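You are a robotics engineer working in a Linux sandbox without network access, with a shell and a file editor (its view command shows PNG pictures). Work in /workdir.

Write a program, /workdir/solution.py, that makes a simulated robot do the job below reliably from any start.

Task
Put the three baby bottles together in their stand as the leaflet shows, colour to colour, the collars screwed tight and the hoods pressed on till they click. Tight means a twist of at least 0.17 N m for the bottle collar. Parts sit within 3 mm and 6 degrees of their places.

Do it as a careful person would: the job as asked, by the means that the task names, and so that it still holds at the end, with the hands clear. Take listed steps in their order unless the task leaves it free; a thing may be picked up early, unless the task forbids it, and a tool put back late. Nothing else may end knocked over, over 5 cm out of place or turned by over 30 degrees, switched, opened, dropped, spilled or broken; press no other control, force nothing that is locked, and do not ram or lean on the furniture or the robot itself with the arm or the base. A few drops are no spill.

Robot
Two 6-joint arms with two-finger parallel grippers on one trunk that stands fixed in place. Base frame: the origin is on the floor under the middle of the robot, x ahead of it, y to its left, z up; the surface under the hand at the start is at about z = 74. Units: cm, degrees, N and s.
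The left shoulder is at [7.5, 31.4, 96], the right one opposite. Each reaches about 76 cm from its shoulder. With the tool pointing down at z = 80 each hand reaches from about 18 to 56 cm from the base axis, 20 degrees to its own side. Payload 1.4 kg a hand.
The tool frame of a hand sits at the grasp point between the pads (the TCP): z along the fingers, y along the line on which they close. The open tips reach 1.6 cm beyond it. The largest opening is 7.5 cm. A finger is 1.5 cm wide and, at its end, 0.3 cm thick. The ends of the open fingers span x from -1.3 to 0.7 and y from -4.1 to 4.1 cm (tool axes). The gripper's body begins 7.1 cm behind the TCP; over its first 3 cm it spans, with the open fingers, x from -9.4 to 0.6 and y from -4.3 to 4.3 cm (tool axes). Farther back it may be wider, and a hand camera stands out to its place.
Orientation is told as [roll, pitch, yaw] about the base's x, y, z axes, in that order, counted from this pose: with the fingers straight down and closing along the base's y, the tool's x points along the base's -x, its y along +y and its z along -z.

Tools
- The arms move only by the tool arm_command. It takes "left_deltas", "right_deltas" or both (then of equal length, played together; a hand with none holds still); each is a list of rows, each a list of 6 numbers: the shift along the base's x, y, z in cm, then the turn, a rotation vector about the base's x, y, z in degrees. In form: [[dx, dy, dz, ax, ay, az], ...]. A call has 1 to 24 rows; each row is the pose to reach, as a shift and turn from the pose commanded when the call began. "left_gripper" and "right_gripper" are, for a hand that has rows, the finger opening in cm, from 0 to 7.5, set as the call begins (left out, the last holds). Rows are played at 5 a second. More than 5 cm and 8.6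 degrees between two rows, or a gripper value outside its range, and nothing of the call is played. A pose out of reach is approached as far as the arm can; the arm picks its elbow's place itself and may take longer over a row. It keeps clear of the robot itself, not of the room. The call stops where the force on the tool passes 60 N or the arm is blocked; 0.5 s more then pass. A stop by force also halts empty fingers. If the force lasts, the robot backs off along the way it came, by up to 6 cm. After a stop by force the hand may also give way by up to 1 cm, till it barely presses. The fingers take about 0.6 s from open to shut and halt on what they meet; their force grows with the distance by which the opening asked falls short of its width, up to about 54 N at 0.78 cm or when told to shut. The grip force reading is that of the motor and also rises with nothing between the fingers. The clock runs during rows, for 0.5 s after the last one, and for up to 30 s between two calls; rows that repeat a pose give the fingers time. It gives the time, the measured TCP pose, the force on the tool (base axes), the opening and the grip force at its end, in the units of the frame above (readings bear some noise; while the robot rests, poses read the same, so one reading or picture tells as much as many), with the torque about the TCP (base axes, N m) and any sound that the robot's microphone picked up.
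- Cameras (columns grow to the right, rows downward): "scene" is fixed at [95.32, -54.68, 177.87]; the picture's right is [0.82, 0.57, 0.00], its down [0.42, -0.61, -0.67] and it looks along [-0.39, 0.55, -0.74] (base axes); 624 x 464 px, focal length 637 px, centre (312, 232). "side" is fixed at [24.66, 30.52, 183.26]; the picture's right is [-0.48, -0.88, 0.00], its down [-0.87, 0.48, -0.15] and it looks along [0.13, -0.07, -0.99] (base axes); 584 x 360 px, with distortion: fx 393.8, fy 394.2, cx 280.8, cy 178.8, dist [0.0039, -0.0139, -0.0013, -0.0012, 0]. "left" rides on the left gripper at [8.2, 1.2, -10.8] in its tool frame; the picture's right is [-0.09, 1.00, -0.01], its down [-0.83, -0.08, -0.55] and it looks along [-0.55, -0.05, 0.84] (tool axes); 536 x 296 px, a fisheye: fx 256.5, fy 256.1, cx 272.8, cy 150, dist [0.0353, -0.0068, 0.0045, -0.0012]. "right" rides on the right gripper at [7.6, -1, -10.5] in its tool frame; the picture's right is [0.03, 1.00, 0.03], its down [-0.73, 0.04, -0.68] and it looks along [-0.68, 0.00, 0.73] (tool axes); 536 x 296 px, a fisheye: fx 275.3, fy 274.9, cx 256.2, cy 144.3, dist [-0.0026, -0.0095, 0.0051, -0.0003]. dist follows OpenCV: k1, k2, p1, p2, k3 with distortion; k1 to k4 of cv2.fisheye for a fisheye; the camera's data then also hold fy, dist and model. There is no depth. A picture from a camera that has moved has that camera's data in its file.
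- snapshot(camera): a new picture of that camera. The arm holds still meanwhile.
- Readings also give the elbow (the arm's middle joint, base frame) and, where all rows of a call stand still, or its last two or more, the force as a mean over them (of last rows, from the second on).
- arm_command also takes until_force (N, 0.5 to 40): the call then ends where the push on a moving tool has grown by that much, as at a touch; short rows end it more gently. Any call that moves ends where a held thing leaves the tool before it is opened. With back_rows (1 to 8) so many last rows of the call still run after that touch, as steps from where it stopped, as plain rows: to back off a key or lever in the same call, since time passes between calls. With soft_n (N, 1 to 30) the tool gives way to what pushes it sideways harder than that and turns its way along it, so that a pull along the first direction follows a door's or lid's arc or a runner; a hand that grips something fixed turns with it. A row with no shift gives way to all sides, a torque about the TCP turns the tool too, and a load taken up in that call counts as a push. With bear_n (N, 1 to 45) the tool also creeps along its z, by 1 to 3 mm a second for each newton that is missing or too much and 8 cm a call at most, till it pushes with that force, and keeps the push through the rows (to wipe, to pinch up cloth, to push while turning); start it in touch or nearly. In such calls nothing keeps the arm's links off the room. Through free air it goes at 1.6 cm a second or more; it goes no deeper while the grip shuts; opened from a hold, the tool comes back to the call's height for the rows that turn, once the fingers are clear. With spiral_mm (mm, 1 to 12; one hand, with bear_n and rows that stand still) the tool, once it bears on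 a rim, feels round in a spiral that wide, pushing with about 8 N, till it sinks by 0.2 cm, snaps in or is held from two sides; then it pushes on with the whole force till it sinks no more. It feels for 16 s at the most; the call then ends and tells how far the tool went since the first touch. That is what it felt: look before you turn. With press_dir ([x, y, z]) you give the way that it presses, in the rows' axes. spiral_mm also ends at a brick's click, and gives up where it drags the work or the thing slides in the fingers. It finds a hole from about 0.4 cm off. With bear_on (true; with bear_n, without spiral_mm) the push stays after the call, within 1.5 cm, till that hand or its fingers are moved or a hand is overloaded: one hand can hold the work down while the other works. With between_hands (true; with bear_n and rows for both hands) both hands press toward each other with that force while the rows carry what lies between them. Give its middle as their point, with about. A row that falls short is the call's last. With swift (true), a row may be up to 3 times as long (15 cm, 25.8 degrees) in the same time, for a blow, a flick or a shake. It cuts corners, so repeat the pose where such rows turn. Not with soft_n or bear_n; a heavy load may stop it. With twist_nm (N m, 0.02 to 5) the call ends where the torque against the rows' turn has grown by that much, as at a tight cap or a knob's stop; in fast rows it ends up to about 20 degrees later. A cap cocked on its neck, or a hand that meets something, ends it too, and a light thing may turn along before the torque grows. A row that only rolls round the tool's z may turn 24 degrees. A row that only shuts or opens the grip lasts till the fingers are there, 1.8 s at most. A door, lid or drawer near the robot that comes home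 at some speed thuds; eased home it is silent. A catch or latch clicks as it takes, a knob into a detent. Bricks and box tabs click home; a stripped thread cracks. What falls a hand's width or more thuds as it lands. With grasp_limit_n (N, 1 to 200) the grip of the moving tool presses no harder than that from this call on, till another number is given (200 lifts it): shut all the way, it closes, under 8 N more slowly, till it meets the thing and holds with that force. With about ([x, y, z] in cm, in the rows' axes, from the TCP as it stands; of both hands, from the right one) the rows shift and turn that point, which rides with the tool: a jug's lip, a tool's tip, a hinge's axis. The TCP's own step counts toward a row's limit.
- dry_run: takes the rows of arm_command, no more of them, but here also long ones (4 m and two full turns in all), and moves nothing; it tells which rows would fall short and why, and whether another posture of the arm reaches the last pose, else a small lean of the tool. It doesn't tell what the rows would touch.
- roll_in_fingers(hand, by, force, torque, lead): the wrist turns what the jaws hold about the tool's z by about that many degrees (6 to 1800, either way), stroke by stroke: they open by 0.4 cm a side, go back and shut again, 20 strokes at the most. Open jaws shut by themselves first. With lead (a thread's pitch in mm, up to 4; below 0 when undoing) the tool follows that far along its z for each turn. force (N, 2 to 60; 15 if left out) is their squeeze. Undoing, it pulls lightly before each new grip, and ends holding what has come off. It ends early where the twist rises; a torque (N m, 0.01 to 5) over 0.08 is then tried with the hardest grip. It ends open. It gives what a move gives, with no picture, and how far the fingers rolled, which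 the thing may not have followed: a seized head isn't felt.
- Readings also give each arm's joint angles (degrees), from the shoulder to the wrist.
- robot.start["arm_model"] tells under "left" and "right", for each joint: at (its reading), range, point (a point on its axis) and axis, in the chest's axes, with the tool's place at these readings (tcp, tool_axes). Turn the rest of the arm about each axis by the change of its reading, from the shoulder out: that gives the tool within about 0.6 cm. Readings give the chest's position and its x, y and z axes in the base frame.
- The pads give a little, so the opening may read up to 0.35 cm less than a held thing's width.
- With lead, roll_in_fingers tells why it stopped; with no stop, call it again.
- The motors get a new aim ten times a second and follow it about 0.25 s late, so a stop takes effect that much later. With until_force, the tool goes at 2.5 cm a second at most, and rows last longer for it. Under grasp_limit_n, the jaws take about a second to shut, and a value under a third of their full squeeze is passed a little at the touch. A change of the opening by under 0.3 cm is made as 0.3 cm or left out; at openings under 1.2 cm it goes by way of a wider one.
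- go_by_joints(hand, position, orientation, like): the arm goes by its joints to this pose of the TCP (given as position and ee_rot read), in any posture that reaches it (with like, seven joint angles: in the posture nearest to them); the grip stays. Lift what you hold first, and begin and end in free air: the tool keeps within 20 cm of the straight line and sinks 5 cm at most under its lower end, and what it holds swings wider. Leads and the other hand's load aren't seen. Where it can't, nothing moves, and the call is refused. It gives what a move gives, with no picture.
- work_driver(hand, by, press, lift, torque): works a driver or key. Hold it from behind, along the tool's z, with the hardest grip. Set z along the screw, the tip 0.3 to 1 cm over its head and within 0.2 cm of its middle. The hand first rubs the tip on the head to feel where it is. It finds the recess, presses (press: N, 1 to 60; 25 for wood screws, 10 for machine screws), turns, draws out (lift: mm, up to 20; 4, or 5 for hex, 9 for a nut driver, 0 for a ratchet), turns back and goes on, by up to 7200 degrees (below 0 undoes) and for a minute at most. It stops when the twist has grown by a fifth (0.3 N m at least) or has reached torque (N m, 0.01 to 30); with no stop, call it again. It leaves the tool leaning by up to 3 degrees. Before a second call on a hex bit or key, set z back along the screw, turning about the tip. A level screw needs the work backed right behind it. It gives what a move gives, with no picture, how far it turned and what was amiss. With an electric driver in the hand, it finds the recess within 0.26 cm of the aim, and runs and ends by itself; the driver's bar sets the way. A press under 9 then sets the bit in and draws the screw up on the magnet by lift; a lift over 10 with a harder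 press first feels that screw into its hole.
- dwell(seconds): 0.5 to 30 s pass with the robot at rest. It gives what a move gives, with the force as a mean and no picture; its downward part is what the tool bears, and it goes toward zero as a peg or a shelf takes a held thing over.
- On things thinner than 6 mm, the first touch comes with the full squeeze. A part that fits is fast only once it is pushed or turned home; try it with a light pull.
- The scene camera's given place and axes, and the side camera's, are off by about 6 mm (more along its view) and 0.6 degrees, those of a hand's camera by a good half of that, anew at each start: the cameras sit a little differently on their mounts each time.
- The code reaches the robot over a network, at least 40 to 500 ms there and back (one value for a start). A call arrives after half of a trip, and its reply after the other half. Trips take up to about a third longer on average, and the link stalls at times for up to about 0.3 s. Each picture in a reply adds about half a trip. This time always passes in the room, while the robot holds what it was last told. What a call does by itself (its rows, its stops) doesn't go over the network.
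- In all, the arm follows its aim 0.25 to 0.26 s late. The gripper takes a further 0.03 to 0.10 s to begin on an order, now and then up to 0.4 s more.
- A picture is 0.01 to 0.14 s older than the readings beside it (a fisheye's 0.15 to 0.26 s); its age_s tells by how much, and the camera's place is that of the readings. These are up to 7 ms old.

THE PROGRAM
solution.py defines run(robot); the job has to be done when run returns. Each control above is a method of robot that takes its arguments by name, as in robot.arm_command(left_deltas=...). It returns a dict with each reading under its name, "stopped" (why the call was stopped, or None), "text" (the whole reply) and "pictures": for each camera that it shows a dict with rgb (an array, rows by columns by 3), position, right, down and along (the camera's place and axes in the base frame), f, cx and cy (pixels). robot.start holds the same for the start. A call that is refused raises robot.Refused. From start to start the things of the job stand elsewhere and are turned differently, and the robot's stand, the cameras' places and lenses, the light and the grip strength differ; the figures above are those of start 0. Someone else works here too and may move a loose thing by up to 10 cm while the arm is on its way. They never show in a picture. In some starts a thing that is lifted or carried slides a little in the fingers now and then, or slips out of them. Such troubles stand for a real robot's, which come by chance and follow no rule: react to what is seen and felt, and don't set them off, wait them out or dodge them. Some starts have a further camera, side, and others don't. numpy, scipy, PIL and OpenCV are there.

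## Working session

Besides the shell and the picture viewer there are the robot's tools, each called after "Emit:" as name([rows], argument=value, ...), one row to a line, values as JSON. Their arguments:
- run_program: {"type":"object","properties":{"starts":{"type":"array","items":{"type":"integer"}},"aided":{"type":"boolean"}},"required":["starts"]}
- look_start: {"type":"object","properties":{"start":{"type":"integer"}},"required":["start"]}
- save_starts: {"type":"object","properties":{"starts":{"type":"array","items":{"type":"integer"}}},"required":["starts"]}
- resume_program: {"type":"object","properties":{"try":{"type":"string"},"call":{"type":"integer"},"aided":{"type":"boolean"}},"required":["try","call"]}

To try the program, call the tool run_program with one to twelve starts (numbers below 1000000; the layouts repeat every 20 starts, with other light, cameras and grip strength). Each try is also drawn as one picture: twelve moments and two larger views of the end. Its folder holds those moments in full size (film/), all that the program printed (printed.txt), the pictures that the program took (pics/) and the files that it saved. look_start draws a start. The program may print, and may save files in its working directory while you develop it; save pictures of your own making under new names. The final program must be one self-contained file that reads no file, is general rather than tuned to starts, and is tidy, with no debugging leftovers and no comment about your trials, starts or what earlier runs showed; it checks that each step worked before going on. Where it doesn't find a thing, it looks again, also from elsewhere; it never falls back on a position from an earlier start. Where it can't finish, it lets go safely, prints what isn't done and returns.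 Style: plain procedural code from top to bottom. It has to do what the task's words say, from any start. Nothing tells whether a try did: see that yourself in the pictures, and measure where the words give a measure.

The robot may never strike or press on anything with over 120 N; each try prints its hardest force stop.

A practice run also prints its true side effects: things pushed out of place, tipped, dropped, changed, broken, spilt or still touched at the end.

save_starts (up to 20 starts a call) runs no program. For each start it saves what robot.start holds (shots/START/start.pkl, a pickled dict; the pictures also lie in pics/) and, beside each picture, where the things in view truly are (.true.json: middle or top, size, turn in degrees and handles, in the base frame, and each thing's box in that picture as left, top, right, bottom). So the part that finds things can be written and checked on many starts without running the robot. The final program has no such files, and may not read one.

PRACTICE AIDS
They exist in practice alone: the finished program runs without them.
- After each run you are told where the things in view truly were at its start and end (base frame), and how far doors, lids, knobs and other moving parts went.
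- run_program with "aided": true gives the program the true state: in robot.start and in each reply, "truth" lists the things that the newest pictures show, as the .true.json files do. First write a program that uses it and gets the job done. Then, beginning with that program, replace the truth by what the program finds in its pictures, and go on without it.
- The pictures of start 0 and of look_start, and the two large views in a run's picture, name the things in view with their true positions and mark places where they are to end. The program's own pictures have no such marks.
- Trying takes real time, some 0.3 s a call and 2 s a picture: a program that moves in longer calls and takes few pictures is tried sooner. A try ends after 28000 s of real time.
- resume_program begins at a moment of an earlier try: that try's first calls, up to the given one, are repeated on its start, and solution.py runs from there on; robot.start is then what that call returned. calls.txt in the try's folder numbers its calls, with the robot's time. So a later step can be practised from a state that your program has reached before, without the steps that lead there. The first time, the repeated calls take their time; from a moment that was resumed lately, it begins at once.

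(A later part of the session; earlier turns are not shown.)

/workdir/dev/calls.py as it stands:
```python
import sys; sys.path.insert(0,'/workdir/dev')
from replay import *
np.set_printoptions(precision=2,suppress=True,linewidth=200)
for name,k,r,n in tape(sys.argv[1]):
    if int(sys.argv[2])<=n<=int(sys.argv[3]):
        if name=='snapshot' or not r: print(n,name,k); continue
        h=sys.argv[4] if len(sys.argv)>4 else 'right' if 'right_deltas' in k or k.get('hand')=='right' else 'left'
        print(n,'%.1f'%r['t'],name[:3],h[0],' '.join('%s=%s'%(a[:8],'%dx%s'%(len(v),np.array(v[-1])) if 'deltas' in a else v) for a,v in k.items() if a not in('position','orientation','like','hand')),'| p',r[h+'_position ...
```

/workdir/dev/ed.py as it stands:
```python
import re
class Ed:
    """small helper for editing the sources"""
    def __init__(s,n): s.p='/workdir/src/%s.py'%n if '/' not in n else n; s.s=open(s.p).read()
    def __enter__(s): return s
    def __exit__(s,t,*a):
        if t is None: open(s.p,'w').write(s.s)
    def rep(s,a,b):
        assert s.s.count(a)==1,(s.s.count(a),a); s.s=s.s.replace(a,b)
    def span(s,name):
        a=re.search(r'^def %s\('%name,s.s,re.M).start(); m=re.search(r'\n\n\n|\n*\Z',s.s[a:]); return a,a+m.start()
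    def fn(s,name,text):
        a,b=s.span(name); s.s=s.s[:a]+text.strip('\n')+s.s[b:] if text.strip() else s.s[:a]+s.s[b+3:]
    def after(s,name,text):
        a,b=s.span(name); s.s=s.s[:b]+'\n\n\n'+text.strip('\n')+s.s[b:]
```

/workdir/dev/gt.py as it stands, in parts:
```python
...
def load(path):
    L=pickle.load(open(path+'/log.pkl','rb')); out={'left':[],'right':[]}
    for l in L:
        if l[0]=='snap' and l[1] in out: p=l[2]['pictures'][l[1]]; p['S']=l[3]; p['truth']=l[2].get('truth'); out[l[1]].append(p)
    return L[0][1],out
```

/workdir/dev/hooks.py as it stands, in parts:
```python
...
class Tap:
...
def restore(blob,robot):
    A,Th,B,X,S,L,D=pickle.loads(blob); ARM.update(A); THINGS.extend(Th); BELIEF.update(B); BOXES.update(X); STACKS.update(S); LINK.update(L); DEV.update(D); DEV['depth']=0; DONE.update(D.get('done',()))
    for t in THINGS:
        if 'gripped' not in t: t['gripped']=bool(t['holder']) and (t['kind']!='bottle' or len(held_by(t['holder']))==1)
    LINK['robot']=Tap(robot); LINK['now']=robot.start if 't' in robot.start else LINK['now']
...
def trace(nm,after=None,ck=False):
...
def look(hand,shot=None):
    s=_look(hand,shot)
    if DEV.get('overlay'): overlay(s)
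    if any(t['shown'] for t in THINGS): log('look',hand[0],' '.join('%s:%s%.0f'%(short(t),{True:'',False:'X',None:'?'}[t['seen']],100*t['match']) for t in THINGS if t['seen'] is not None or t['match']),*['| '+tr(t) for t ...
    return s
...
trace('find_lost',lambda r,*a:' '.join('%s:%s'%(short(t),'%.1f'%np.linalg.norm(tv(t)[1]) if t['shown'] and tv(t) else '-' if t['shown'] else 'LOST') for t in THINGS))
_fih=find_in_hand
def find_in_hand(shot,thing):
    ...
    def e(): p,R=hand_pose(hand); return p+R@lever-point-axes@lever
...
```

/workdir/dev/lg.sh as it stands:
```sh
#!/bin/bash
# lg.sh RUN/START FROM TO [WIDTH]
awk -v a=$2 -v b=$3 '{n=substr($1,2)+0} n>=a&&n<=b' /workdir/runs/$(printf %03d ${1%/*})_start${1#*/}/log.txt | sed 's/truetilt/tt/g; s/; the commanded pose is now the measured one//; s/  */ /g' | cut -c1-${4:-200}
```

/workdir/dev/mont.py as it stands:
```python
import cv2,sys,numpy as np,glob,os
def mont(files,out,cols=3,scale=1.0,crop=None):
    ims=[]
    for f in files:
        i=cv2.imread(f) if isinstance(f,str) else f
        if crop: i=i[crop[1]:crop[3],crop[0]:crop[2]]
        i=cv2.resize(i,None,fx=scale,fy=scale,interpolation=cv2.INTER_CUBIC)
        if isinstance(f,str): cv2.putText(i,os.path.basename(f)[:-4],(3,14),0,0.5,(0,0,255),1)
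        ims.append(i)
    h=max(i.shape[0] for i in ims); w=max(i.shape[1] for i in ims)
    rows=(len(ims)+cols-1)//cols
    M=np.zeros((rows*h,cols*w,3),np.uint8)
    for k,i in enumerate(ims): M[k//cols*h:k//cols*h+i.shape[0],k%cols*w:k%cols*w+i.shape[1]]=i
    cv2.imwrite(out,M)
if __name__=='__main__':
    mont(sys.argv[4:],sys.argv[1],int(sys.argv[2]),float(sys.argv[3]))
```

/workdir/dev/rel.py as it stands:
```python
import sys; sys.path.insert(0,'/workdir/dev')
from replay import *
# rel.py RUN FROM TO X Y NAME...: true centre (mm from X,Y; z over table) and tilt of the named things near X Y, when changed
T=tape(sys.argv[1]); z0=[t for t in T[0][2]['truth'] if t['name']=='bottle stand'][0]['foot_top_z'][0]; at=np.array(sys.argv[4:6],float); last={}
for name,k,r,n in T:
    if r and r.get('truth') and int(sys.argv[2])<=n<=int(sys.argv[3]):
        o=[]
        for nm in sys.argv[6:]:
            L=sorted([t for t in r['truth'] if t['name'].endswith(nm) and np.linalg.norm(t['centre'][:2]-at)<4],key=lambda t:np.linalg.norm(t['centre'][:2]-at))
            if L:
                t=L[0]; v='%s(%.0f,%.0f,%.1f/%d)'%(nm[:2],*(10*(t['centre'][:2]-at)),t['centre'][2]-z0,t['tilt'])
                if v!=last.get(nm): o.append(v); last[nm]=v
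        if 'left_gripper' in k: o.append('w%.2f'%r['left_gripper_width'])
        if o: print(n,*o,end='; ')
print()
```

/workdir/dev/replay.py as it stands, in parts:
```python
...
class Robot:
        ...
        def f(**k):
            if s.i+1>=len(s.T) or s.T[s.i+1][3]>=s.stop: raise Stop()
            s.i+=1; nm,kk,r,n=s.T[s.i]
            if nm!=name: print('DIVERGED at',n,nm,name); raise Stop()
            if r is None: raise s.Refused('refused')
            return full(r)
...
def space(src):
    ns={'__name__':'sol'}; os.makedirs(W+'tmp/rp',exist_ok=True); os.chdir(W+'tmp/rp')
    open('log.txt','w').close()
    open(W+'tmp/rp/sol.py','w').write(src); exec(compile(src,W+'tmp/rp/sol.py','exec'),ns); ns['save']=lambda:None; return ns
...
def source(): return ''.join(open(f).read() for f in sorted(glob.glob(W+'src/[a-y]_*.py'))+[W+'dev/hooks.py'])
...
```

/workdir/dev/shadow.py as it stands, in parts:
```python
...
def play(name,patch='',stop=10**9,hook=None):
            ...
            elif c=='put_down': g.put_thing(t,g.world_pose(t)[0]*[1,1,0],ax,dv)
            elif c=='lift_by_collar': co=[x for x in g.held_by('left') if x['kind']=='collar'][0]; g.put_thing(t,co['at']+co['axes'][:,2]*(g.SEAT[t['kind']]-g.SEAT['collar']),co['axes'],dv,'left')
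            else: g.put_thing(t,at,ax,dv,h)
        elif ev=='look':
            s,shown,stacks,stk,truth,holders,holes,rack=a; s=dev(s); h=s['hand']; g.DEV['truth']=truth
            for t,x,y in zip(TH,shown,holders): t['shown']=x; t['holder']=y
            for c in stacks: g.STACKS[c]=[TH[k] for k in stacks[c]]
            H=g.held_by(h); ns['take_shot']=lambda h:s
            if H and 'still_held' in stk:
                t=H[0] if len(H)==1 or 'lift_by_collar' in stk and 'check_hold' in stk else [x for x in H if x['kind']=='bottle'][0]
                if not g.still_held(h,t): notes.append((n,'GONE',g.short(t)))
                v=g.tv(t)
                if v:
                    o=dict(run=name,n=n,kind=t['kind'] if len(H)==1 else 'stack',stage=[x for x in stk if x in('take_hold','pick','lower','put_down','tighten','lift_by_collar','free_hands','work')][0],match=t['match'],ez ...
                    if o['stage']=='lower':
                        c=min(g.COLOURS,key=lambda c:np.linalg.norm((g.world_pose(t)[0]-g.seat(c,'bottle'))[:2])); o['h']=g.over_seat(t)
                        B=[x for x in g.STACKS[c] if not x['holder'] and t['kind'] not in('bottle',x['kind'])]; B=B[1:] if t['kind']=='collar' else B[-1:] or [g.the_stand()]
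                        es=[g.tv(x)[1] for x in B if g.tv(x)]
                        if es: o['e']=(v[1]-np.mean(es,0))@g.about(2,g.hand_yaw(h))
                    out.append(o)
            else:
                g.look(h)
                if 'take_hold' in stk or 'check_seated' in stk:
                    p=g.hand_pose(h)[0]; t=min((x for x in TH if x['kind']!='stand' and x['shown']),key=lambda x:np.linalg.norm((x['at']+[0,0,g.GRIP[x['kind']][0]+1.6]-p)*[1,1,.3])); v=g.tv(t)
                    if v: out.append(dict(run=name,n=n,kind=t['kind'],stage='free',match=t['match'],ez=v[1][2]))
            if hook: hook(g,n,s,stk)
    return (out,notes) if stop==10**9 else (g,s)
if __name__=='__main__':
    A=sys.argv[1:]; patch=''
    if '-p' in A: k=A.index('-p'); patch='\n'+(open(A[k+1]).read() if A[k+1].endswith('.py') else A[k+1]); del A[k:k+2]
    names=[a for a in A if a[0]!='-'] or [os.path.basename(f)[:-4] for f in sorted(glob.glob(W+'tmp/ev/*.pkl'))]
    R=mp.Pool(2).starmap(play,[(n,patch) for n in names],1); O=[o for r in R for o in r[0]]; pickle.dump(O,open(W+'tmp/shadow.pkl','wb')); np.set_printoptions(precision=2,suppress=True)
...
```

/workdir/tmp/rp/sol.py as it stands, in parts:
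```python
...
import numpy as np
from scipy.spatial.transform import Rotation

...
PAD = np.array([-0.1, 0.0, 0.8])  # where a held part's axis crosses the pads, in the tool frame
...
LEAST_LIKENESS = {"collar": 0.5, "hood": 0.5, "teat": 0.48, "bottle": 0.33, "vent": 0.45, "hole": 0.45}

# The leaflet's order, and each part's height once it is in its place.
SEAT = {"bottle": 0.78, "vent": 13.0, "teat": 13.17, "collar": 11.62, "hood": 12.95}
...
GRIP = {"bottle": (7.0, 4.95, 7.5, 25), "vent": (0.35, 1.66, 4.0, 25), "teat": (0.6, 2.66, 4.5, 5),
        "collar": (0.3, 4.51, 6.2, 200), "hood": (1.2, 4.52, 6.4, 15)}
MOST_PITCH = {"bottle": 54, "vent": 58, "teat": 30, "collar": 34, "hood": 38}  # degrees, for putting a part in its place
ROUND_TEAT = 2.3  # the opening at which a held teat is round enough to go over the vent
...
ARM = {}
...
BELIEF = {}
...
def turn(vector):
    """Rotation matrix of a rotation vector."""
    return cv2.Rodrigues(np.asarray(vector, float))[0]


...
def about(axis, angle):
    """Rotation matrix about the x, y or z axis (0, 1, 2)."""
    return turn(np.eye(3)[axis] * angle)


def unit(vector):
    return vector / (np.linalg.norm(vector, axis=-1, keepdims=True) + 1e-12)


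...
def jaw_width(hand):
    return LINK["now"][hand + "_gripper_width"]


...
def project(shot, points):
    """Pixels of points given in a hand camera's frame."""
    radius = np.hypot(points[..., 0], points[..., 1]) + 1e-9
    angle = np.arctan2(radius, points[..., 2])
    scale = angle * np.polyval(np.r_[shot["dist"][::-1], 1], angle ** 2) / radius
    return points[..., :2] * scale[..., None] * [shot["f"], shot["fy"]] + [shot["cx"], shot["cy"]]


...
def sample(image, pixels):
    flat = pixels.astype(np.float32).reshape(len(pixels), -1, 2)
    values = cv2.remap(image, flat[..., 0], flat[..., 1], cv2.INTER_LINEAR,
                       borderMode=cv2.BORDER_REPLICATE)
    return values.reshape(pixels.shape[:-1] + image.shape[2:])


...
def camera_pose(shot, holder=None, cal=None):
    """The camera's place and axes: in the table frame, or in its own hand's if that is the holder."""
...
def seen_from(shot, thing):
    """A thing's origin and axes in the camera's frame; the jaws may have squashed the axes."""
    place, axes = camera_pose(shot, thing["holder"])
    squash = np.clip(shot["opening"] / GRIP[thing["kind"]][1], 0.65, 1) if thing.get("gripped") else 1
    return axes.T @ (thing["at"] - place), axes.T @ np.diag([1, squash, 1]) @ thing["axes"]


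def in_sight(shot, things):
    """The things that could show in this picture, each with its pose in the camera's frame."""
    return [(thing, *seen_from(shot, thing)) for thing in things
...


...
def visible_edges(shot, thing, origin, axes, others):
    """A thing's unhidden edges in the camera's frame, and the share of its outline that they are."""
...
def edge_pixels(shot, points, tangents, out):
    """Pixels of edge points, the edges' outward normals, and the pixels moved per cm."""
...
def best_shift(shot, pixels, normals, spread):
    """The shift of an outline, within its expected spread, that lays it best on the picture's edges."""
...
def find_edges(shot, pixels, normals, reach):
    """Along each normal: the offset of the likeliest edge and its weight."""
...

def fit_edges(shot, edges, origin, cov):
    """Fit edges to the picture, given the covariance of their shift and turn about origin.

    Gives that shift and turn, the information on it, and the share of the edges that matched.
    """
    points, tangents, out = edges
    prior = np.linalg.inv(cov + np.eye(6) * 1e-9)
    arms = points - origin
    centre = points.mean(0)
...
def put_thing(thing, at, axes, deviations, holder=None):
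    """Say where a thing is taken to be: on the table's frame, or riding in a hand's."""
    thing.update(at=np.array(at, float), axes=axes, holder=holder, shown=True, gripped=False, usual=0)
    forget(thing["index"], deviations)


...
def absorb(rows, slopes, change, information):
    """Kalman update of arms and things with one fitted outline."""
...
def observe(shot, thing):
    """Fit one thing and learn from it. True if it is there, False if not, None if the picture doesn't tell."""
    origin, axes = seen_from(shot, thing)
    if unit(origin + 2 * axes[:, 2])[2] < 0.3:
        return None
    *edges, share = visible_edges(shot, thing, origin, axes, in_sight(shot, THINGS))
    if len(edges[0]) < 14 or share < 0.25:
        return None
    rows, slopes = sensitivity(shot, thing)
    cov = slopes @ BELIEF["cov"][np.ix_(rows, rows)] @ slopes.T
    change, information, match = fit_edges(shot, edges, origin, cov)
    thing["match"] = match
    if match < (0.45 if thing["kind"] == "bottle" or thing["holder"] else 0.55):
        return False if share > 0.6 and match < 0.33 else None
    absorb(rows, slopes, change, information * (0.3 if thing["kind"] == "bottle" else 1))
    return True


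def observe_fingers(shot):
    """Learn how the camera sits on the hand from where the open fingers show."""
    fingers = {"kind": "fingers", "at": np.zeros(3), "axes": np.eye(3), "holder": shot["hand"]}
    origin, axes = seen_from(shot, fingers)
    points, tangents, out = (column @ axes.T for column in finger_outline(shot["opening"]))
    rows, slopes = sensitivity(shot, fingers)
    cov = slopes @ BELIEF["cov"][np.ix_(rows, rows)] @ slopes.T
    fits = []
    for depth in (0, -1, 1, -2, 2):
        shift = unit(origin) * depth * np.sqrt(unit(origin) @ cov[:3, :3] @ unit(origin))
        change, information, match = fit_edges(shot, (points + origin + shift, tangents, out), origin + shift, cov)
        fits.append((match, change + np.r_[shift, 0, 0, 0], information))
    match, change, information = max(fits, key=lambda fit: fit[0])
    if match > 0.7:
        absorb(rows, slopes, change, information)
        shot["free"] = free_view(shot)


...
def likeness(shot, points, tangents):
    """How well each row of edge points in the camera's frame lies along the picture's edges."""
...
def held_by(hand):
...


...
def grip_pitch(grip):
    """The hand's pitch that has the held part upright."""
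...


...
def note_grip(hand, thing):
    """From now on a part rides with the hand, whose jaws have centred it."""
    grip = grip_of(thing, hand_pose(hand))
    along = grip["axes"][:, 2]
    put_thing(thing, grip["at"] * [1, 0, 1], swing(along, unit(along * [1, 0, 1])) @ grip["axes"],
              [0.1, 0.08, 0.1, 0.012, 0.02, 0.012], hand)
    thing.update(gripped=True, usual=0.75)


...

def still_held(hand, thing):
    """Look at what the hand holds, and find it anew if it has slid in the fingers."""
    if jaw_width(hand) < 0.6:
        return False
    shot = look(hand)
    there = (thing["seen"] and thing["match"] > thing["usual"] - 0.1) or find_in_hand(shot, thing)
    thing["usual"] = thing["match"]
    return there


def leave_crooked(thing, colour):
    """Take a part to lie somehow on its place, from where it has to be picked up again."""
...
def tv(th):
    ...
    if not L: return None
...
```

View /workdir/tmp/m.jpg

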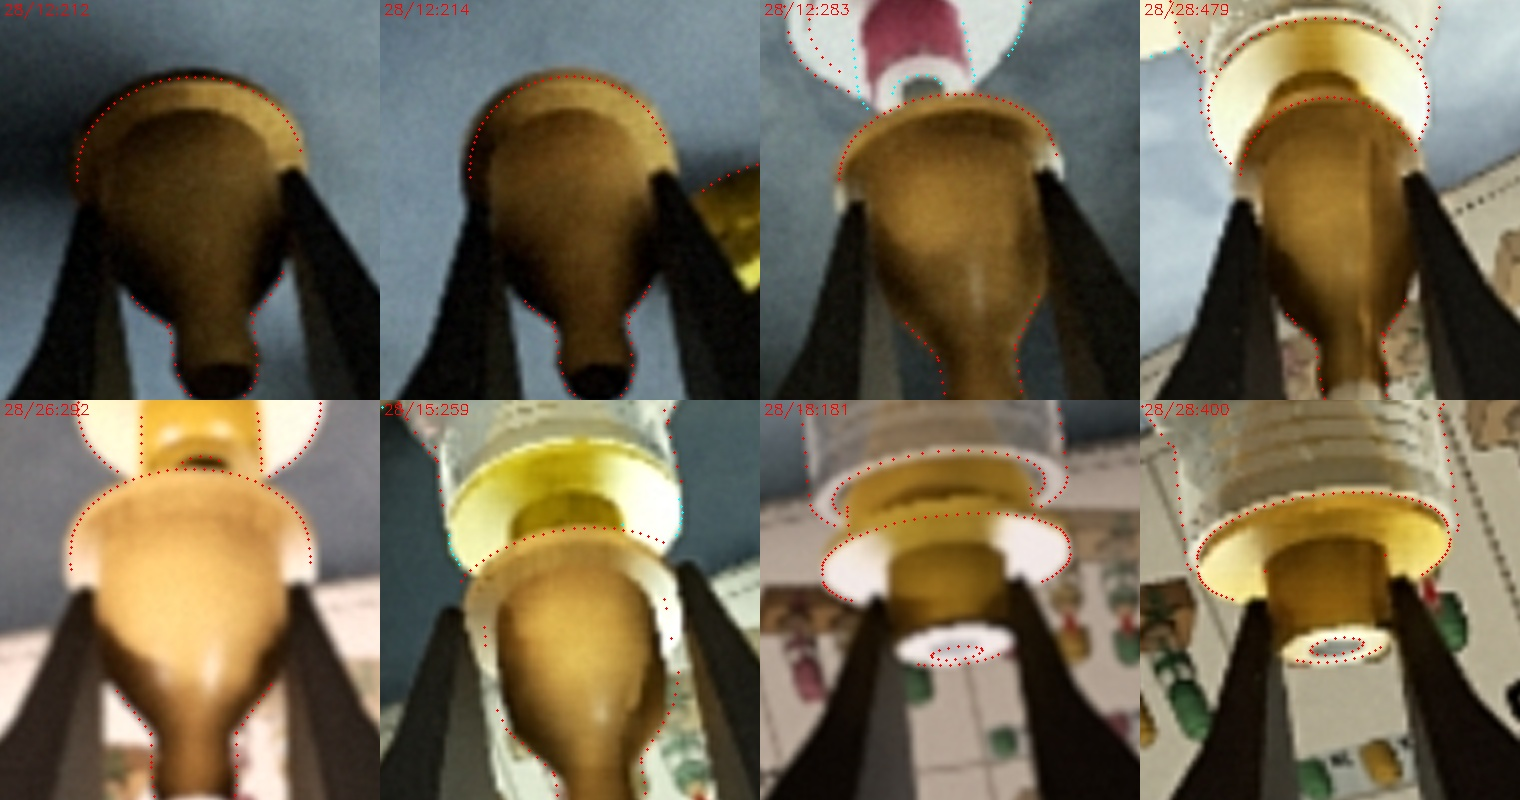

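```bash
cd /workdir && bash dev/lg.sh 28/15 246 254 200; python3 dev/calls.py 28/15 249 254; python3 dev/ins.py 28 tea; python3 dev/rel.py 28/12 283 297 42.1 14.1 teat tube; python3 dev/calls.py 28/12 290 296
```

```text
[246 280] look l gcol:90 ycol:100 ghoo:100 ttea:83 ttea:90
[251 284] settle 0.15 5 [-0.15 -0.18 0.41] [-0.08 0.08 -0.36]
[253 287] look l gcol:92 ycol:100 ghoo:100 ttea:86 ttea:58 | ttea at [ 33. -15.52 -0.17] tilt 2.5 err [ 0.84 0.01 -0.17] tt 0 inhand [-0.14 -0.02 2.05] 20.2
[253 287] SLID True 0.58->0.56 [0. 0.01 0.12] 3.9 ttea at [ 33.02 -15.54 -0.28] tilt 6.5 err [ 0.93 -0.13 -0.29] tt 0 inhand [-0.13 -0. 2.17] 24.1
[253 287] -> ttea at [ 33.02 -15.54 -0.28] tilt 6.5 err [ 0.93 -0.13 -0.29] tt 0 inhand [-0.13 -0. 2.17] 24.1 left tcp [ 32.62 -14.87 1.74] F [2.5, -4.4, 0.2] M [0.03, 0.08, 0.03] w 2.94 g 6.2
249 282.6 arm l left_del=1x[-0.07  0.06 -0.13  0.65  0.19 -0.04] | p [31.77, -14.62, 76.09] F [-5.8, 7.4, 1.5] M [-0.11, -0.03, 0.04] w 4.45 g 0.2  
250 283.6 arm l left_del=2x[ 0.34 -0.57  1.15 -1.98 -1.2  -0.22] | p [31.85, -14.8, 76.02] F [-0.4, -2.1, -0.3] M [-0.05, 0.04, 0.04] w 4.45 g 0.0  
251 284.3 arm l left_del=1x[ 0.02 -0.06  0.17 -0.19 -0.04  0.2 ] | p [31.82, -14.83, 76.05] F [3.5, -4.5, -0.2] M [0.02, 0.0, 0.02] w 4.45 g 0.1  
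252 286.6 arm l left_del=8x[-0.13  0.18 -0.56  0.54  0.34  0.02] grasp_li=5 left_gri=0.0 | p [31.75, -14.84, 75.92] F [2.5, -4.4, 0.2] M [0.03, 0.08, 0.03] w 2.94 g 6.2  
253 snapshot {'camera': 'left'}
254 288.4 arm l left_del=3x[-0.17 -0.09  4.82 -0.31  0.24 -0.13] | p [31.56, -14.69, 79.88] F [-1.2, 2.1, -3.0] M [-0.07, -0.05, -0.02] w 2.94 g 6.4  
12: -0.1(-1,1) -0.1(-1,1) 0.0(-1,1) 0.0(-1,1) | 0.4(2,-1) 0.1(1,-1) 0.0(1,0) 0.0(1,0) | -14.0(66,-47) -14.0(66,-47) -14.0(66,-47) -14.0(66,-47) | 
13: -0.1(-1,-1) -0.1(0,0) 0.0(0,0) 0.0(0,0) | -0.1(-1,1) -0.1(-1,-1) 0.0(-1,-1) 0.0(-1,-1) | -0.1(-1,0) -0.1(0,0) 0.0(-1,0) 0.0(-1,0) | 
15: 0.6(4,0) 0.1(1,0) 0.0(1,0) 0.0(1,0) | 1.4(-4,1) 1.1(-6,2) 0.0(1,0) 0.0(1,0) | 0.4(0,0) 0.2(0,1) 0.0(0,1) 0.0(0,1) | 
16: 0.4(2,0) 0.1(0,0) 0.0(0,0) 0.0(0,0) | 0.0(0,-1) 0.0(0,-1) 0.0(0,0) 0.0(0,0) | 0.0(-1,0) 0.0(-1,0) 0.0(-1,0) 0.0(-1,0) | 
17: 
18: 0.0(0,0) 0.0(0,0) 0.0(0,-1) 0.0(0,-1) | 0.0(0,-1) 0.0(0,-1) 0.0(0,-1) 0.0(0,-1) | 0.0(0,0) 0.0(0,0) 0.0(0,0) 0.0(0,0) | 
19: 
22: 
26: 1.1(1,1) 0.5(0,0) 0.0(0,0) 0.0(0,0) | 1.3(2,0) 0.8(0,1) 0.0(1,0) 0.0(1,0) | 1.3(2,-1) 0.8(1,-1) 0.0(1,-1) 0.0(1,-1) | 
28: 0.0(1,0) 0.0(1,0) 0.0(1,0) 0.0(1,0) | 0.1(0,0) 0.1(0,0) 0.0(0,0) 0.0(0,0) | 0.0(0,0) 0.0(0,0) 0.0(0,0) 0.0(0,0) | 
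283 te(1,0,17.8/1) tu(0,-1,9.4/0); 284 te(2,-1,17.8/4); 285 te(2,-3,16.6/5); 287 te(4,-4,16.5/5); 290 te(5,-4,16.4/5); 295 te(3,-4,16.4/5) tu(-1,-1,9.4/1); 296 tu(-1,-1,9.4/0) w2.30; 
290 337.1 arm l left_del=1x[-0.02  0.01 -0.13  0.08  0.17  0.  ] | p [42.2, 13.07, 90.37] F [-2.5, 2.0, 1.6] M [0.0, 0.06, -0.05] w 2.18 g 6.1  
291 337.8 arm l left_del=1x[-0.13  0.06  0.36 -0.05 -0.11  0.  ] | p [42.21, 13.09, 90.41] F [-2.1, 1.7, 0.6] M [-0.01, 0.01, -0.04] w 2.18 g 6.2  
292 338.6 arm l left_del=1x[-0.05  0.06 -0.01  0.08  0.14  0.01] | p [42.2, 13.09, 90.42] F [0.3, 0.5, 0.1] M [-0.02, -0.03, -0.01] w 2.18 g 5.8  
293 339.4 arm l left_del=1x[-0.07  0.03 -0.01  0.07  0.15  0.  ] | p [42.2, 13.09, 90.41] F [-0.4, 0.4, 0.3] M [0.0, 0.0, 0.0] w 2.18 g 6.2  
294 340.2 arm l left_del=1x[-0.07  0.03 -0.03  0.08  0.17  0.  ] | p [42.2, 13.09, 90.42] F [1.0, -0.4, 0.9] M [0.01, 0.01, -0.03] w 2.18 g 5.8  
295 341.0 arm l left_del=1x[-0.07  0.03 -0.03  0.08  0.17 -0.  ] | p [42.07, 13.14, 90.41] F [-0.7, 0.3, 1.0] M [0.04, 0.04, -0.02] w 2.18 g 6.7  
296 342.6 arm l left_del=5x[ 0.2  -0.1   0.11 -0.26 -0.54 -0.  ] grasp_li=200 left_gri=2.3 | p [42.09, 13.14, 90.41] F [-1.2, 1.0, -0.2] M [-0.02, -0.03, -0.05] w 2.3 g 0.0 thud 
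```

```bash
cd /workdir && cp -r src tmp/src_28 && python3 - <<'EOF'
import sys; sys.path.insert(0,'dev')
from ed import Ed
with Ed('a_head') as e:
    e.rep('''MOST_PITCH =''','''SOFT = ("vent", "teat", "hood")  # the jaws squash these
MOST_PITCH =''')
    e.rep('''# The leaflet's order''','''BLUR = 0.5  # pixels by which an outline may seem larger or smaller than it is

# The leaflet's order''')
with Ed('d_see') as e:
    e.rep('''    squash = np.clip(shot["opening"] / GRIP[thing["kind"]][1], 0.65, 1) if thing.get("gripped") else 1
    return axes.T @ (thing["at"] - place), axes.T @ np.diag([1, squash, 1]) @ thing["axes"]''',
'''    return axes.T @ (thing["at"] - place), axes.T @ np.diag([1, thing["squash"], 1]) @ thing["axes"]''')
    e.fn('fit_edges','''
def fit_edges(shot, edges, origin, cov, softness=1e-4):
    """Fit edges to the picture, given the covariance of their shift and turn about origin.

    Blur may make the outline seem larger, and a soft thing may be stretched along the jaws' line; both are fitted too.
    Gives the shift and turn, the information on them, the stretch, and the share of the edges that matched.
    """
    points, tangents, out = edges
    prior = np.linalg.inv(block_diag(cov + np.eye(6) * 1e-9, BLUR ** 2, softness ** 2))
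    arms, jaws = points - origin, ARM[shot["hand"]]["mount"][1][1]
    stretch = np.outer(arms @ jaws, jaws)
    centre = points.mean(0)
    slopes = (project(shot, centre + np.eye(3) * 1e-3) - project(shot, centre)).T / 1e-3
    lever = slopes @ np.c_[np.eye(3), np.cross(np.eye(3), centre - origin).T]
    trust = min(1.0, 30 / len(points)) / 0.35 ** 2
    change = np.zeros(8)
    pixels, normals, _ = edge_pixels(shot, points, tangents, out)
    spread = lever @ cov @ lever.T
    if np.trace(spread) > 0.7:
        shift = best_shift(shot, pixels, normals, spread)
        change[:6] = cov @ lever.T @ np.linalg.solve(spread + 0.1 * np.eye(2), shift)
    for reach in (3.0, 2.5, 2.0, 1.5) if np.trace(spread) > 0.7 else (2.0, 1.5):
        spin = turn(change[3:6]).T
        turned = (arms + change[7] * stretch) @ spin
        pixels, normals, across = edge_pixels(shot, origin + change[:3] + turned, tangents @ spin, out @ spin)
        pixels += change[6] * normals
        miss, weight = find_edges(shot, pixels, normals, reach)
        rows = np.c_[across, np.cross(turned, across), np.ones(len(miss)), (across * stretch).sum(1)]
        step = np.zeros(8)
        for _ in range(3):
            robust = trust * weight / (1 + ((miss - rows @ step) / (0.35 * reach)) ** 2)
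            information = rows.T @ (rows * robust[:, None])
            step = np.linalg.solve(information + prior, rows.T @ (robust * miss) - prior @ change)
        change = change + step
    nx, ny = normals.T
    grain = sample(shot["grain"], pixels)
    aligned = grain[:, 0] * (nx * nx - ny * ny) + grain[:, 1] * 2 * nx * ny
    matched = (np.abs(miss - rows @ step) < 0.9) & (aligned > 0.15)
    glare = ~matched & (sample(shot["lab"], pixels)[:, 0] > 94)
    information = information[:6, :6] - information[:6, 6:] @ np.linalg.solve((information + prior)[6:, 6:], information[6:, :6])
    shot["blur"] = change[6]
    return change[:6], information, change[7], matched.sum() / max((~glare).sum(), 0.6 * len(glare))
''')
    e.rep('shown=True, gripped=False, usual=0)','shown=True, squash=1, softness=1e-4, usual=0)')
    e.fn('loosen','''
def loosen(things, pivot, deviations, axes=np.eye(3)):
    """Allow for these things having shifted along these axes, and turned about them at the pivot, as one."""
    rows = np.concatenate([thing["index"] for thing in things])
    motion = np.vstack([np.block([[axes, np.cross(axes.T, thing["at"] - pivot).T],
                                  [np.zeros((3, 3)), axes]]) for thing in things]) * deviations
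    BELIEF["cov"][np.ix_(rows, rows)] += motion @ motion.T
''')
    e.rep('''    change, information, match = fit_edges(shot, edges, origin, cov)
''','''    change, information, stretch, match = fit_edges(shot, edges, origin, cov, thing["softness"])
''')
    e.rep('''    absorb(rows, slopes, change, information * (0.3 if thing["kind"] == "bottle" else 1))
''','''    absorb(rows, slopes, change, information * (0.3 if thing["kind"] == "bottle" else 1))
    thing["squash"] *= 1 + stretch
    thing["blur"] = shot["blur"]
''')
    e.rep('"axes": np.eye(3), "holder": shot["hand"]}','"axes": np.eye(3), "holder": shot["hand"], "squash": 1}')
    e.rep('change, information, match = fit_edges(shot, (points','change, information, _, match = fit_edges(shot, (points')
with Ed('e_find') as e:
    e.fn('find_in_hand','''
def grip_axes(thing):
    """In the tool frame: the way across a held part between the pads, the jaws' line, and the part's axis."""
    return about(1, grip_pitch(thing))


def find_in_hand(shot, thing):
    """Search for how a held part has slid and turned between the pads. False if it isn't there.

    The camera hardly sees a shift along its view, so a slide along the part's own axis is taken as the likelier one.
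    """
    hand = thing["holder"]
    grid = np.array(list(itertools.product(np.arange(-10, 11) / 10, [0], np.arange(-20, 21) / 13)))
    shifts, slides = grid @ grip_axes(thing).T, []
    for angle in np.radians(np.arange(-27, 28, 1.5)):
        spin = about(1, angle)
        turned = {**thing, "at": PAD + spin @ (thing["at"] - PAD), "axes": spin @ thing["axes"]}
        points, tangents, _, _ = visible_edges(shot, turned, *seen_from(shot, turned), [])
        if len(points) > 14:
            some = slice(None, None, 1 + len(points) // 80)
            scores = likeness(shot, points[some] + (shifts @ camera_pose(shot, hand)[1])[:, None], tangents[some])
            unlikely = np.abs(grid) @ [2.5, 0, 0.6] + 2 * abs(angle)
            scores -= 0.08 * unlikely + 0.06 * (unlikely > 0)
            slides.append((scores.max(), angle, scores.argmax()))
    score, angle, best = max(slides, default=(0, 0, 0))
    if score < LEAST_LIKENESS[thing["kind"]] - 0.1:
        return False
    if angle or grid[best].any():
        for each in held_by(hand):
            each.update(at=PAD + about(1, angle) @ (each["at"] - PAD) + shifts[best], axes=about(1, angle) @ each["axes"])
        size = np.linalg.norm(grid[best]) + abs(angle)
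        loosen(held_by(hand), PAD, [0.2 * size, 0.03, 0.08, 0.01, 0.015 + 0.2 * abs(angle), 0.01], grip_axes(thing))
        thing["seen"] = observe(shot, thing)
    return True
''')
with Ed('g_work') as e:
    e.rep('''    thing.update(gripped=True, usual=0.75)
''','''    thing["usual"] = 0.75
    if thing["kind"] in SOFT:
        thing.update(squash=np.clip((jaw_width(hand) + 0.08) / GRIP[thing["kind"]][1], 0.65, 0.97), softness=0.05)
''')
    e.fn('still_held','''
def still_held(hand, thing):
    """Look at what the hand holds, and find it anew if it has slid in the fingers."""
    if jaw_width(hand) < 0.6:
        return False
    loosen(held_by(hand), PAD, [0.01, 0.01, 0.03, 0.002, 0.005, 0], grip_axes(thing))
    shot = look(hand)
    there = (thing["seen"] and thing["match"] > thing["usual"] - 0.1) or find_in_hand(shot, thing) or thing["seen"]
    thing["usual"] = thing["match"]
    return there
''')
with Ed('a_head') as e:
    e.rep('from scipy.spatial','from scipy.linalg import block_diag\nfrom scipy.spatial')
with Ed('/workdir/dev/hooks.py') as e:
    e.rep("        if 'gripped' not in t: t['gripped']=bool(t['holder']) and (t['kind']!='bottle' or len(held_by(t['holder']))==1)","        if 'squash' not in t: s=t.get('gripped') and t['kind'] in SOFT; t.update(squash=.87 if s else 1,softness=.05 if s else 1e-4)")
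with Ed('/workdir/dev/shadow.py') as e:
    e.rep("sq=t.get('squash',1))","sq=t.get('squash',1),blur=t.get('blur',0))")
    e.rep("match=t['match'],ez=v[1][2]))","match=t['match'],ez=v[1][2],blur=t.get('blur',0)))")
EOF
export OMP_NUM_THREADS=1 OPENBLAS_NUM_THREADS=1; time python3 dev/shadow.py
```

```text
bottle n 79 mean [-0.02 -0.   -0.04] rms [0.11 0.06 0.08] tilt 0.4 match [0.6  0.66 0.76] free [0.68 0.75 0.86] 28_13:755(0.45) 28_28:1021(0.35) 28_28:1024(0.33)
vent   n 64 mean [-0.16 -0.02  0.19] rms [0.2  0.07 0.21] tilt 0.8 match [0.63 0.69 0.85] free [0.   0.74 0.88] 28_28:400(0.41) 28_15:218(0.39) 28_18:181(0.38)
teat   n 55 mean [0.   0.   0.02] rms [0.08 0.07 0.08] tilt 1.0 match [0.72 0.8  0.88] free [0.51 0.76 0.86] 28_15:235(0.26) 28_26:268(0.18) 28_13:227(0.17)
collar n 42 mean [ 0.19 -0.01 -0.11] rms [0.22 0.06 0.16] tilt 0.6 match [0.75 0.82 0.95] free [0.77 0.82 0.94] 28_26:552(0.45) 28_28:838(0.42) 28_13:457(0.35)
hood   n 24 mean [-0.03 -0.01 -0.02] rms [0.05 0.06 0.06] tilt 0.6 match [0.8  0.86 0.95] free [0.84 0.86 0.96] 28_28:1152(0.14) 28_13:819(0.11) 28_15:711(0.11)
stack  n 50 mean [-0.03 -0.01  0.01] rms [0.12 0.06 0.1 ] tilt 0.4 match [0.72 0.77 0.88] free [0. 0. 0.] 28_13:395(0.37) 28_13:675(0.25) 28_13:402(0.24)
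28_12 167 SLID True 0.00->0.00 [-0.1   0.   -0.06] -4.5 yven at [46.15 20.13 13.07] tilt 4.4 err [-0.9
28_12 314 SLID False 0.50->0.50 [0. 0. 0.] 0.0 ttea at [40.35 13.36 13.35] tilt 0.3 err [-7.3
28_13 244 SLID True 0.28->0.95 [ 0.14 -0.    0.38] -1.3 ttea at [42.96 -1.5   3.76] tilt 0.7 err [-0.8
28_18 253 SLID True 0.48->0.83 [ 0.06 -0.01  0.19] 0.7 ttea at [42.79 27.14 15.85] tilt 1.2 err [-0.0
real	3m17.533s
user	6m2.384s
sys	0m0.895s
```

```bash
cd /workdir && cat > dev/sh2.py <<'EOF'
import pickle,numpy as np
O=pickle.load(open('/workdir/tmp/shadow.pkl','rb')); np.set_printoptions(precision=2,suppress=True,linewidth=200)
R=sorted({o['run'] for o in O})
import sys
for key in sys.argv[1:]:
  print(key,R)
  for k in ('bottle','vent','teat','collar','hood'):
    print('  %-6s'%k,*['%s %s'%(st[:4],np.array([np.mean([o.get(key,0) for o in O if o['kind']==k and o['stage']==st and o['run']==r] or [np.nan]) for r in R])) for st in ('free','take_hold','lower')])
EOF
python3 dev/sh2.py ez blur sq
```

```text
ez ['28_12', '28_13', '28_15', '28_16', '28_18', '28_26', '28_28']
  bottle free [-0.01 -0.01 -0.   -0.01  0.01 -0.01 -0.02] take [ 0.01  0.02  0.06  0.01  0.   -0.02 -0.04] lowe [ 0.03  0.04 -0.06 -0.05 -0.07 -0.06 -0.05]
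  vent   free [ 0.03  0.05 -0.04 -0.03  0.03  0.03 -0.01] take [ 0.15  0.19  0.12  0.1  -0.01  0.1   0.11] lowe [0.22 0.19 0.21 0.08 0.09 0.18 0.1 ]
  teat   free [-0.   -0.    0.01 -0.01 -0.   -0.01  0.  ] take [ 0.02  0.    0.01 -0.01  0.04 -0.02  0.03] lowe [ 0.03  0.05  0.05  0.01 -0.    0.    0.05]
  collar free [  nan -0.   -0.1  -0.06 -0.04 -0.05 -0.05] take [  nan -0.07 -0.14 -0.09 -0.09 -0.11 -0.11] lowe [  nan -0.09 -0.24 -0.14  0.04 -0.19 -0.11]
  hood   free [  nan  0.03 -0.07 -0.06   nan   nan -0.02] take [  nan  0.03 -0.06 -0.06   nan   nan  0.01] lowe [  nan -0.01 -0.03 -0.04   nan   nan -0.04]
blur ['28_12', '28_13', '28_15', '28_16', '28_18', '28_26', '28_28']
  bottle free [0.19 0.06 0.29 0.05 0.06 0.03 0.17] take [-0.32 -0.38  0.08 -0.07  0.18 -0.24 -0.42] lowe [-0.01 -0.43  0.09  0.05  0.31  0.03 -0.35]
  vent   free [-0.12  0.26  0.41  0.25  0.24  0.4   0.35] take [0.07 0.21 0.34 0.13 0.09 0.09 0.33] lowe [0.16 0.15 0.26 0.05 0.06 0.06 0.08]
  teat   free [ 0.03  0.06  0.06  0.02  0.12  0.   -0.15] take [-0.51 -0.21 -0.41 -0.56 -0.44 -0.45 -0.22] lowe [ 0.34 -0.15  0.14  0.08  0.1  -0.44  0.02]
  collar free [  nan  0.1   0.1  -0.11  0.21  0.08  0.03] take [  nan  0.18  0.17 -0.05  0.09  0.35  0.04] lowe [ nan 0.67 0.95 0.51 0.16 1.06 0.64]
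  hood   free [  nan -0.03 -0.02 -0.14   nan   nan -0.45] take [  nan -0.06  0.17 -0.05   nan   nan -0.3 ] lowe [  nan  0.01  0.12  0.02   nan   nan -0.1 ]
sq ['28_12', '28_13', '28_15', '28_16', '28_18', '28_26', '28_28']
  bottle free [0. 0. 0. 0. 0. 0. 0.] take [1. 1. 1. 1. 1. 1. 1.] lowe [1. 1. 1. 1. 1. 1. 1.]
  vent   free [0. 0. 0. 0. 0. 0. 0.] take [0.85 0.93 0.95 0.98 0.95 0.97 0.92] lowe [0.81 0.93 0.95 0.99 0.97 0.98 0.94]
  teat   free [0. 0. 0. 0. 0. 0. 0.] take [0.85 0.79 0.92 0.8  0.76 0.93 0.78] lowe [0.87 0.69 0.89 0.65 0.65 0.94 0.77]
  collar free [nan  0.  0.  0.  0.  0.  0.] take [nan  1.  1.  1.  1.  1.  1.] lowe [nan  1.  1.  1.  1.  1.  1.]
  hood   free [nan  0.  0.  0. nan nan  0.] take [ nan 0.94 0.91 0.93  nan  nan 0.94] lowe [ nan 0.98 0.97 0.98  nan  nan 0.96]
```

```bash
cd /workdir && cat > dev/prof.py <<'EOF'
"""fit the parts' profiles to close looks at parts that stand free"""
import sys; sys.path.insert(0,'/workdir/dev')
from shadow import *
def one(name):
    D=[]
    def hook(g,n,s,stk):
        S=g.in_sight(s,g.THINGS)
        for t,o,a in S:
            k=t['kind']
            if k=='stand' or not t['seen'] or np.linalg.norm(o)>24 or t['match']<.7: continue
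            v=g.tv(t)
            if not v or v[0]['tilt']>2: continue
            up=g.camera_pose(s)[1][2]; mid=o+a[:,2]*(1 if k!='bottle' else 8); ray=g.unit(mid); o=o-ray*v[1][2]/(ray@up)
            if abs(v[1][2])>.35: continue
            p,tg,out,_=g.visible_edges(s,t,o,a,S)
            if len(p)<30: continue
            px,nr,ac=g.edge_pixels(s,p,tg,out); miss,w=g.find_edges(s,px,nr,2.5); L=g.sample(s['lab'],px[:,None]+nr[:,None]*(miss[:,None,None]+np.array([-2,2])[:,None]))[...,0]
            jaws=g.ARM[s['hand']]['mount'][1][1]
            D.append((k,name,n,bool(t['holder']),(p-o)@np.linalg.inv(a).T,ac@a,nr,miss,w,L,(ac@jaws)*((p-o)@jaws)*(t['softness']>.01)))
    play(name,'\nBLUR=.3',hook=hook); return D
if __name__=='__main__':
    names=[os.path.basename(f)[:-4] for f in sorted(glob.glob(W+'tmp/ev/*.pkl'))]
    pickle.dump(sum(mp.Pool(2).map(one,names,1),[]),open(W+'tmp/prof.pkl','wb'))
EOF
cat > dev/prof2.py <<'EOF'
import sys; sys.path.insert(0,'/workdir/dev')
from replay import *
ns=space(source()); D=pickle.load(open(W+'tmp/prof.pkl','rb')); np.set_printoptions(precision=2,suppress=True,linewidth=200)
for k in sys.argv[1:]:
    P=ns['PROFILE'][k]; V=np.vstack([P]+[m[:2] for m in ns['MARKINGS'][k]]); n=len(V); L=[]
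    for kk,name,c,held,p,ac,nr,miss,w,lum,st in D:
        if kk!=k: continue
        r=np.hypot(p[:,0],p[:,1]); rz=np.c_[r,p[:,2]]; Wt=(np.linalg.norm(rz[:,None]-V,axis=2)<1e-4)*1.
        for j in range(len(P)-1):
            e=P[j+1]-P[j]; u=(rz-P[j])@e/(e@e); on=(np.linalg.norm(rz-P[j]-u[:,None]*e,axis=1)<1e-4)&(u>0)&(u<1)&(Wt.sum(1)==0); Wt[on,j]=1-u[on]; Wt[on,j+1]=u[on]
        gr=(ac[:,:2]*p[:,:2]).sum(1)/r
        L.append((np.c_[Wt*gr[:,None],Wt*ac[:,2:],(lum[:,0]-lum[:,1])/(lum.sum(1)+10)],np.c_[nr,st*.05],miss,w,Wt.sum(0)))
    x=np.zeros(2*n+1)
    for it in range(6):
        H=np.eye(2*n+1)*len(L)*25.; H[-1,-1]=1; b=np.zeros(2*n+1); res=[]
        for A,B,m,w,_ in L:
            y=np.zeros(3)
            for _ in range(3): ww=w/(1+((m-A@x-B@y)/.6)**2); G=np.linalg.inv(B.T@(B*ww[:,None])+.3*np.eye(3)); y=G@B.T@(ww*(m-A@x))
            AB=A.T@(B*ww[:,None]); H+=A.T@(A*ww[:,None])-AB@G@AB.T; b+=A.T@(ww*m)-AB@G@B.T@(ww*m); res.append(np.median(abs(m-A@x-B@y)))
        x=np.linalg.solve(H,b)
        if it==0: r0=np.mean(res)
    print(k,len(L),'res %.2f->%.2f bright bias %.2f'%(r0,np.mean(res),x[-1])); cnt=sum(l[4] for l in L)/len(L)
    print('  ',*['%s%+.2f%+.2f(%d)'%(V[j],x[j],x[n+j],cnt[j]) for j in range(n) if cnt[j]>.3])
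EOF
export OMP_NUM_THREADS=1 OPENBLAS_NUM_THREADS=1; python3 dev/prof.py && python3 dev/prof2.py bottle vent teat collar hood
```

```text
bottle 380 res 0.40->0.28 bright bias 0.54
   [2.54 0.46]-0.06-0.07(27) [2.55 8.2 ]+0.00+0.01(19) [2.49 9.  ]+0.00+0.04(7) [2.24 9.7 ]+0.04+0.00(4) [ 1.86 10.4 ]-0.02+0.01(4) [ 1.82 12.2 ]-0.05+0.02(16) [2.56 3.  ]+0.01-0.03(17) [2.56 3.27]-0.04+0.03(18) [2.56 7.43]-0.02-0.02(25) [2.56 8.49]-0.02+0.01(25) [ 1.5 12.2]+0.03+0.01(23)
vent 373 res 0.41->0.26 bright bias 0.59
   [ 0.43 -8.55]-0.01-0.00(2) [ 0.46 -3.1 ]+0.02-0.02(3) [ 1.33 -0.85]+0.07-0.00(2) [1.76 0.  ]+0.01-0.03(26) [1.76 0.15]+0.01+0.00(23) [0.84 0.15]+0.03+0.00(3) [0.84 1.23]+0.05+0.02(12) [0.68 1.35]+0.04+0.03(4) [0.36 1.35]+0.01+0.02(13)
teat 868 res 0.39->0.29 bright bias 0.69
   [1.77 0.  ]+0.01-0.02(16) [1.77 0.19]+0.00+0.01(8) [1.3 0.2]+0.00-0.00(3) [1.34 1.25]-0.02+0.01(11) [1.18 1.76]+0.01-0.00(12) [0.58 2.58]-0.03+0.03(6) [0.57 3.02]-0.04+0.01(5) [0.53 3.52]+0.01-0.01(8) [0.32 3.79]+0.05-0.05(6)
collar 801 res 0.35->0.24 bright bias 0.62
   [2.26 0.  ]-0.01+0.01(40) [2.28 1.1 ]+0.01-0.01(7) [2.18 1.48]-0.01-0.00(3) [2.   2.08]-0.01-0.03(21) [1.33 2.07]+0.07+0.01(22)
hood 262 res 0.26->0.23 bright bias 0.58
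   [2.31 0.  ]-0.03-0.00(39) [2.31 2.42]-0.02+0.01(10) [2.24 3.19]-0.02-0.00(4) [2.16 3.77]-0.02-0.00(11) [1.9  4.22]-0.02-0.01(5) [1.68 4.54]+0.01-0.01(22) [1.21 4.71]-0.00-0.00(1)
```

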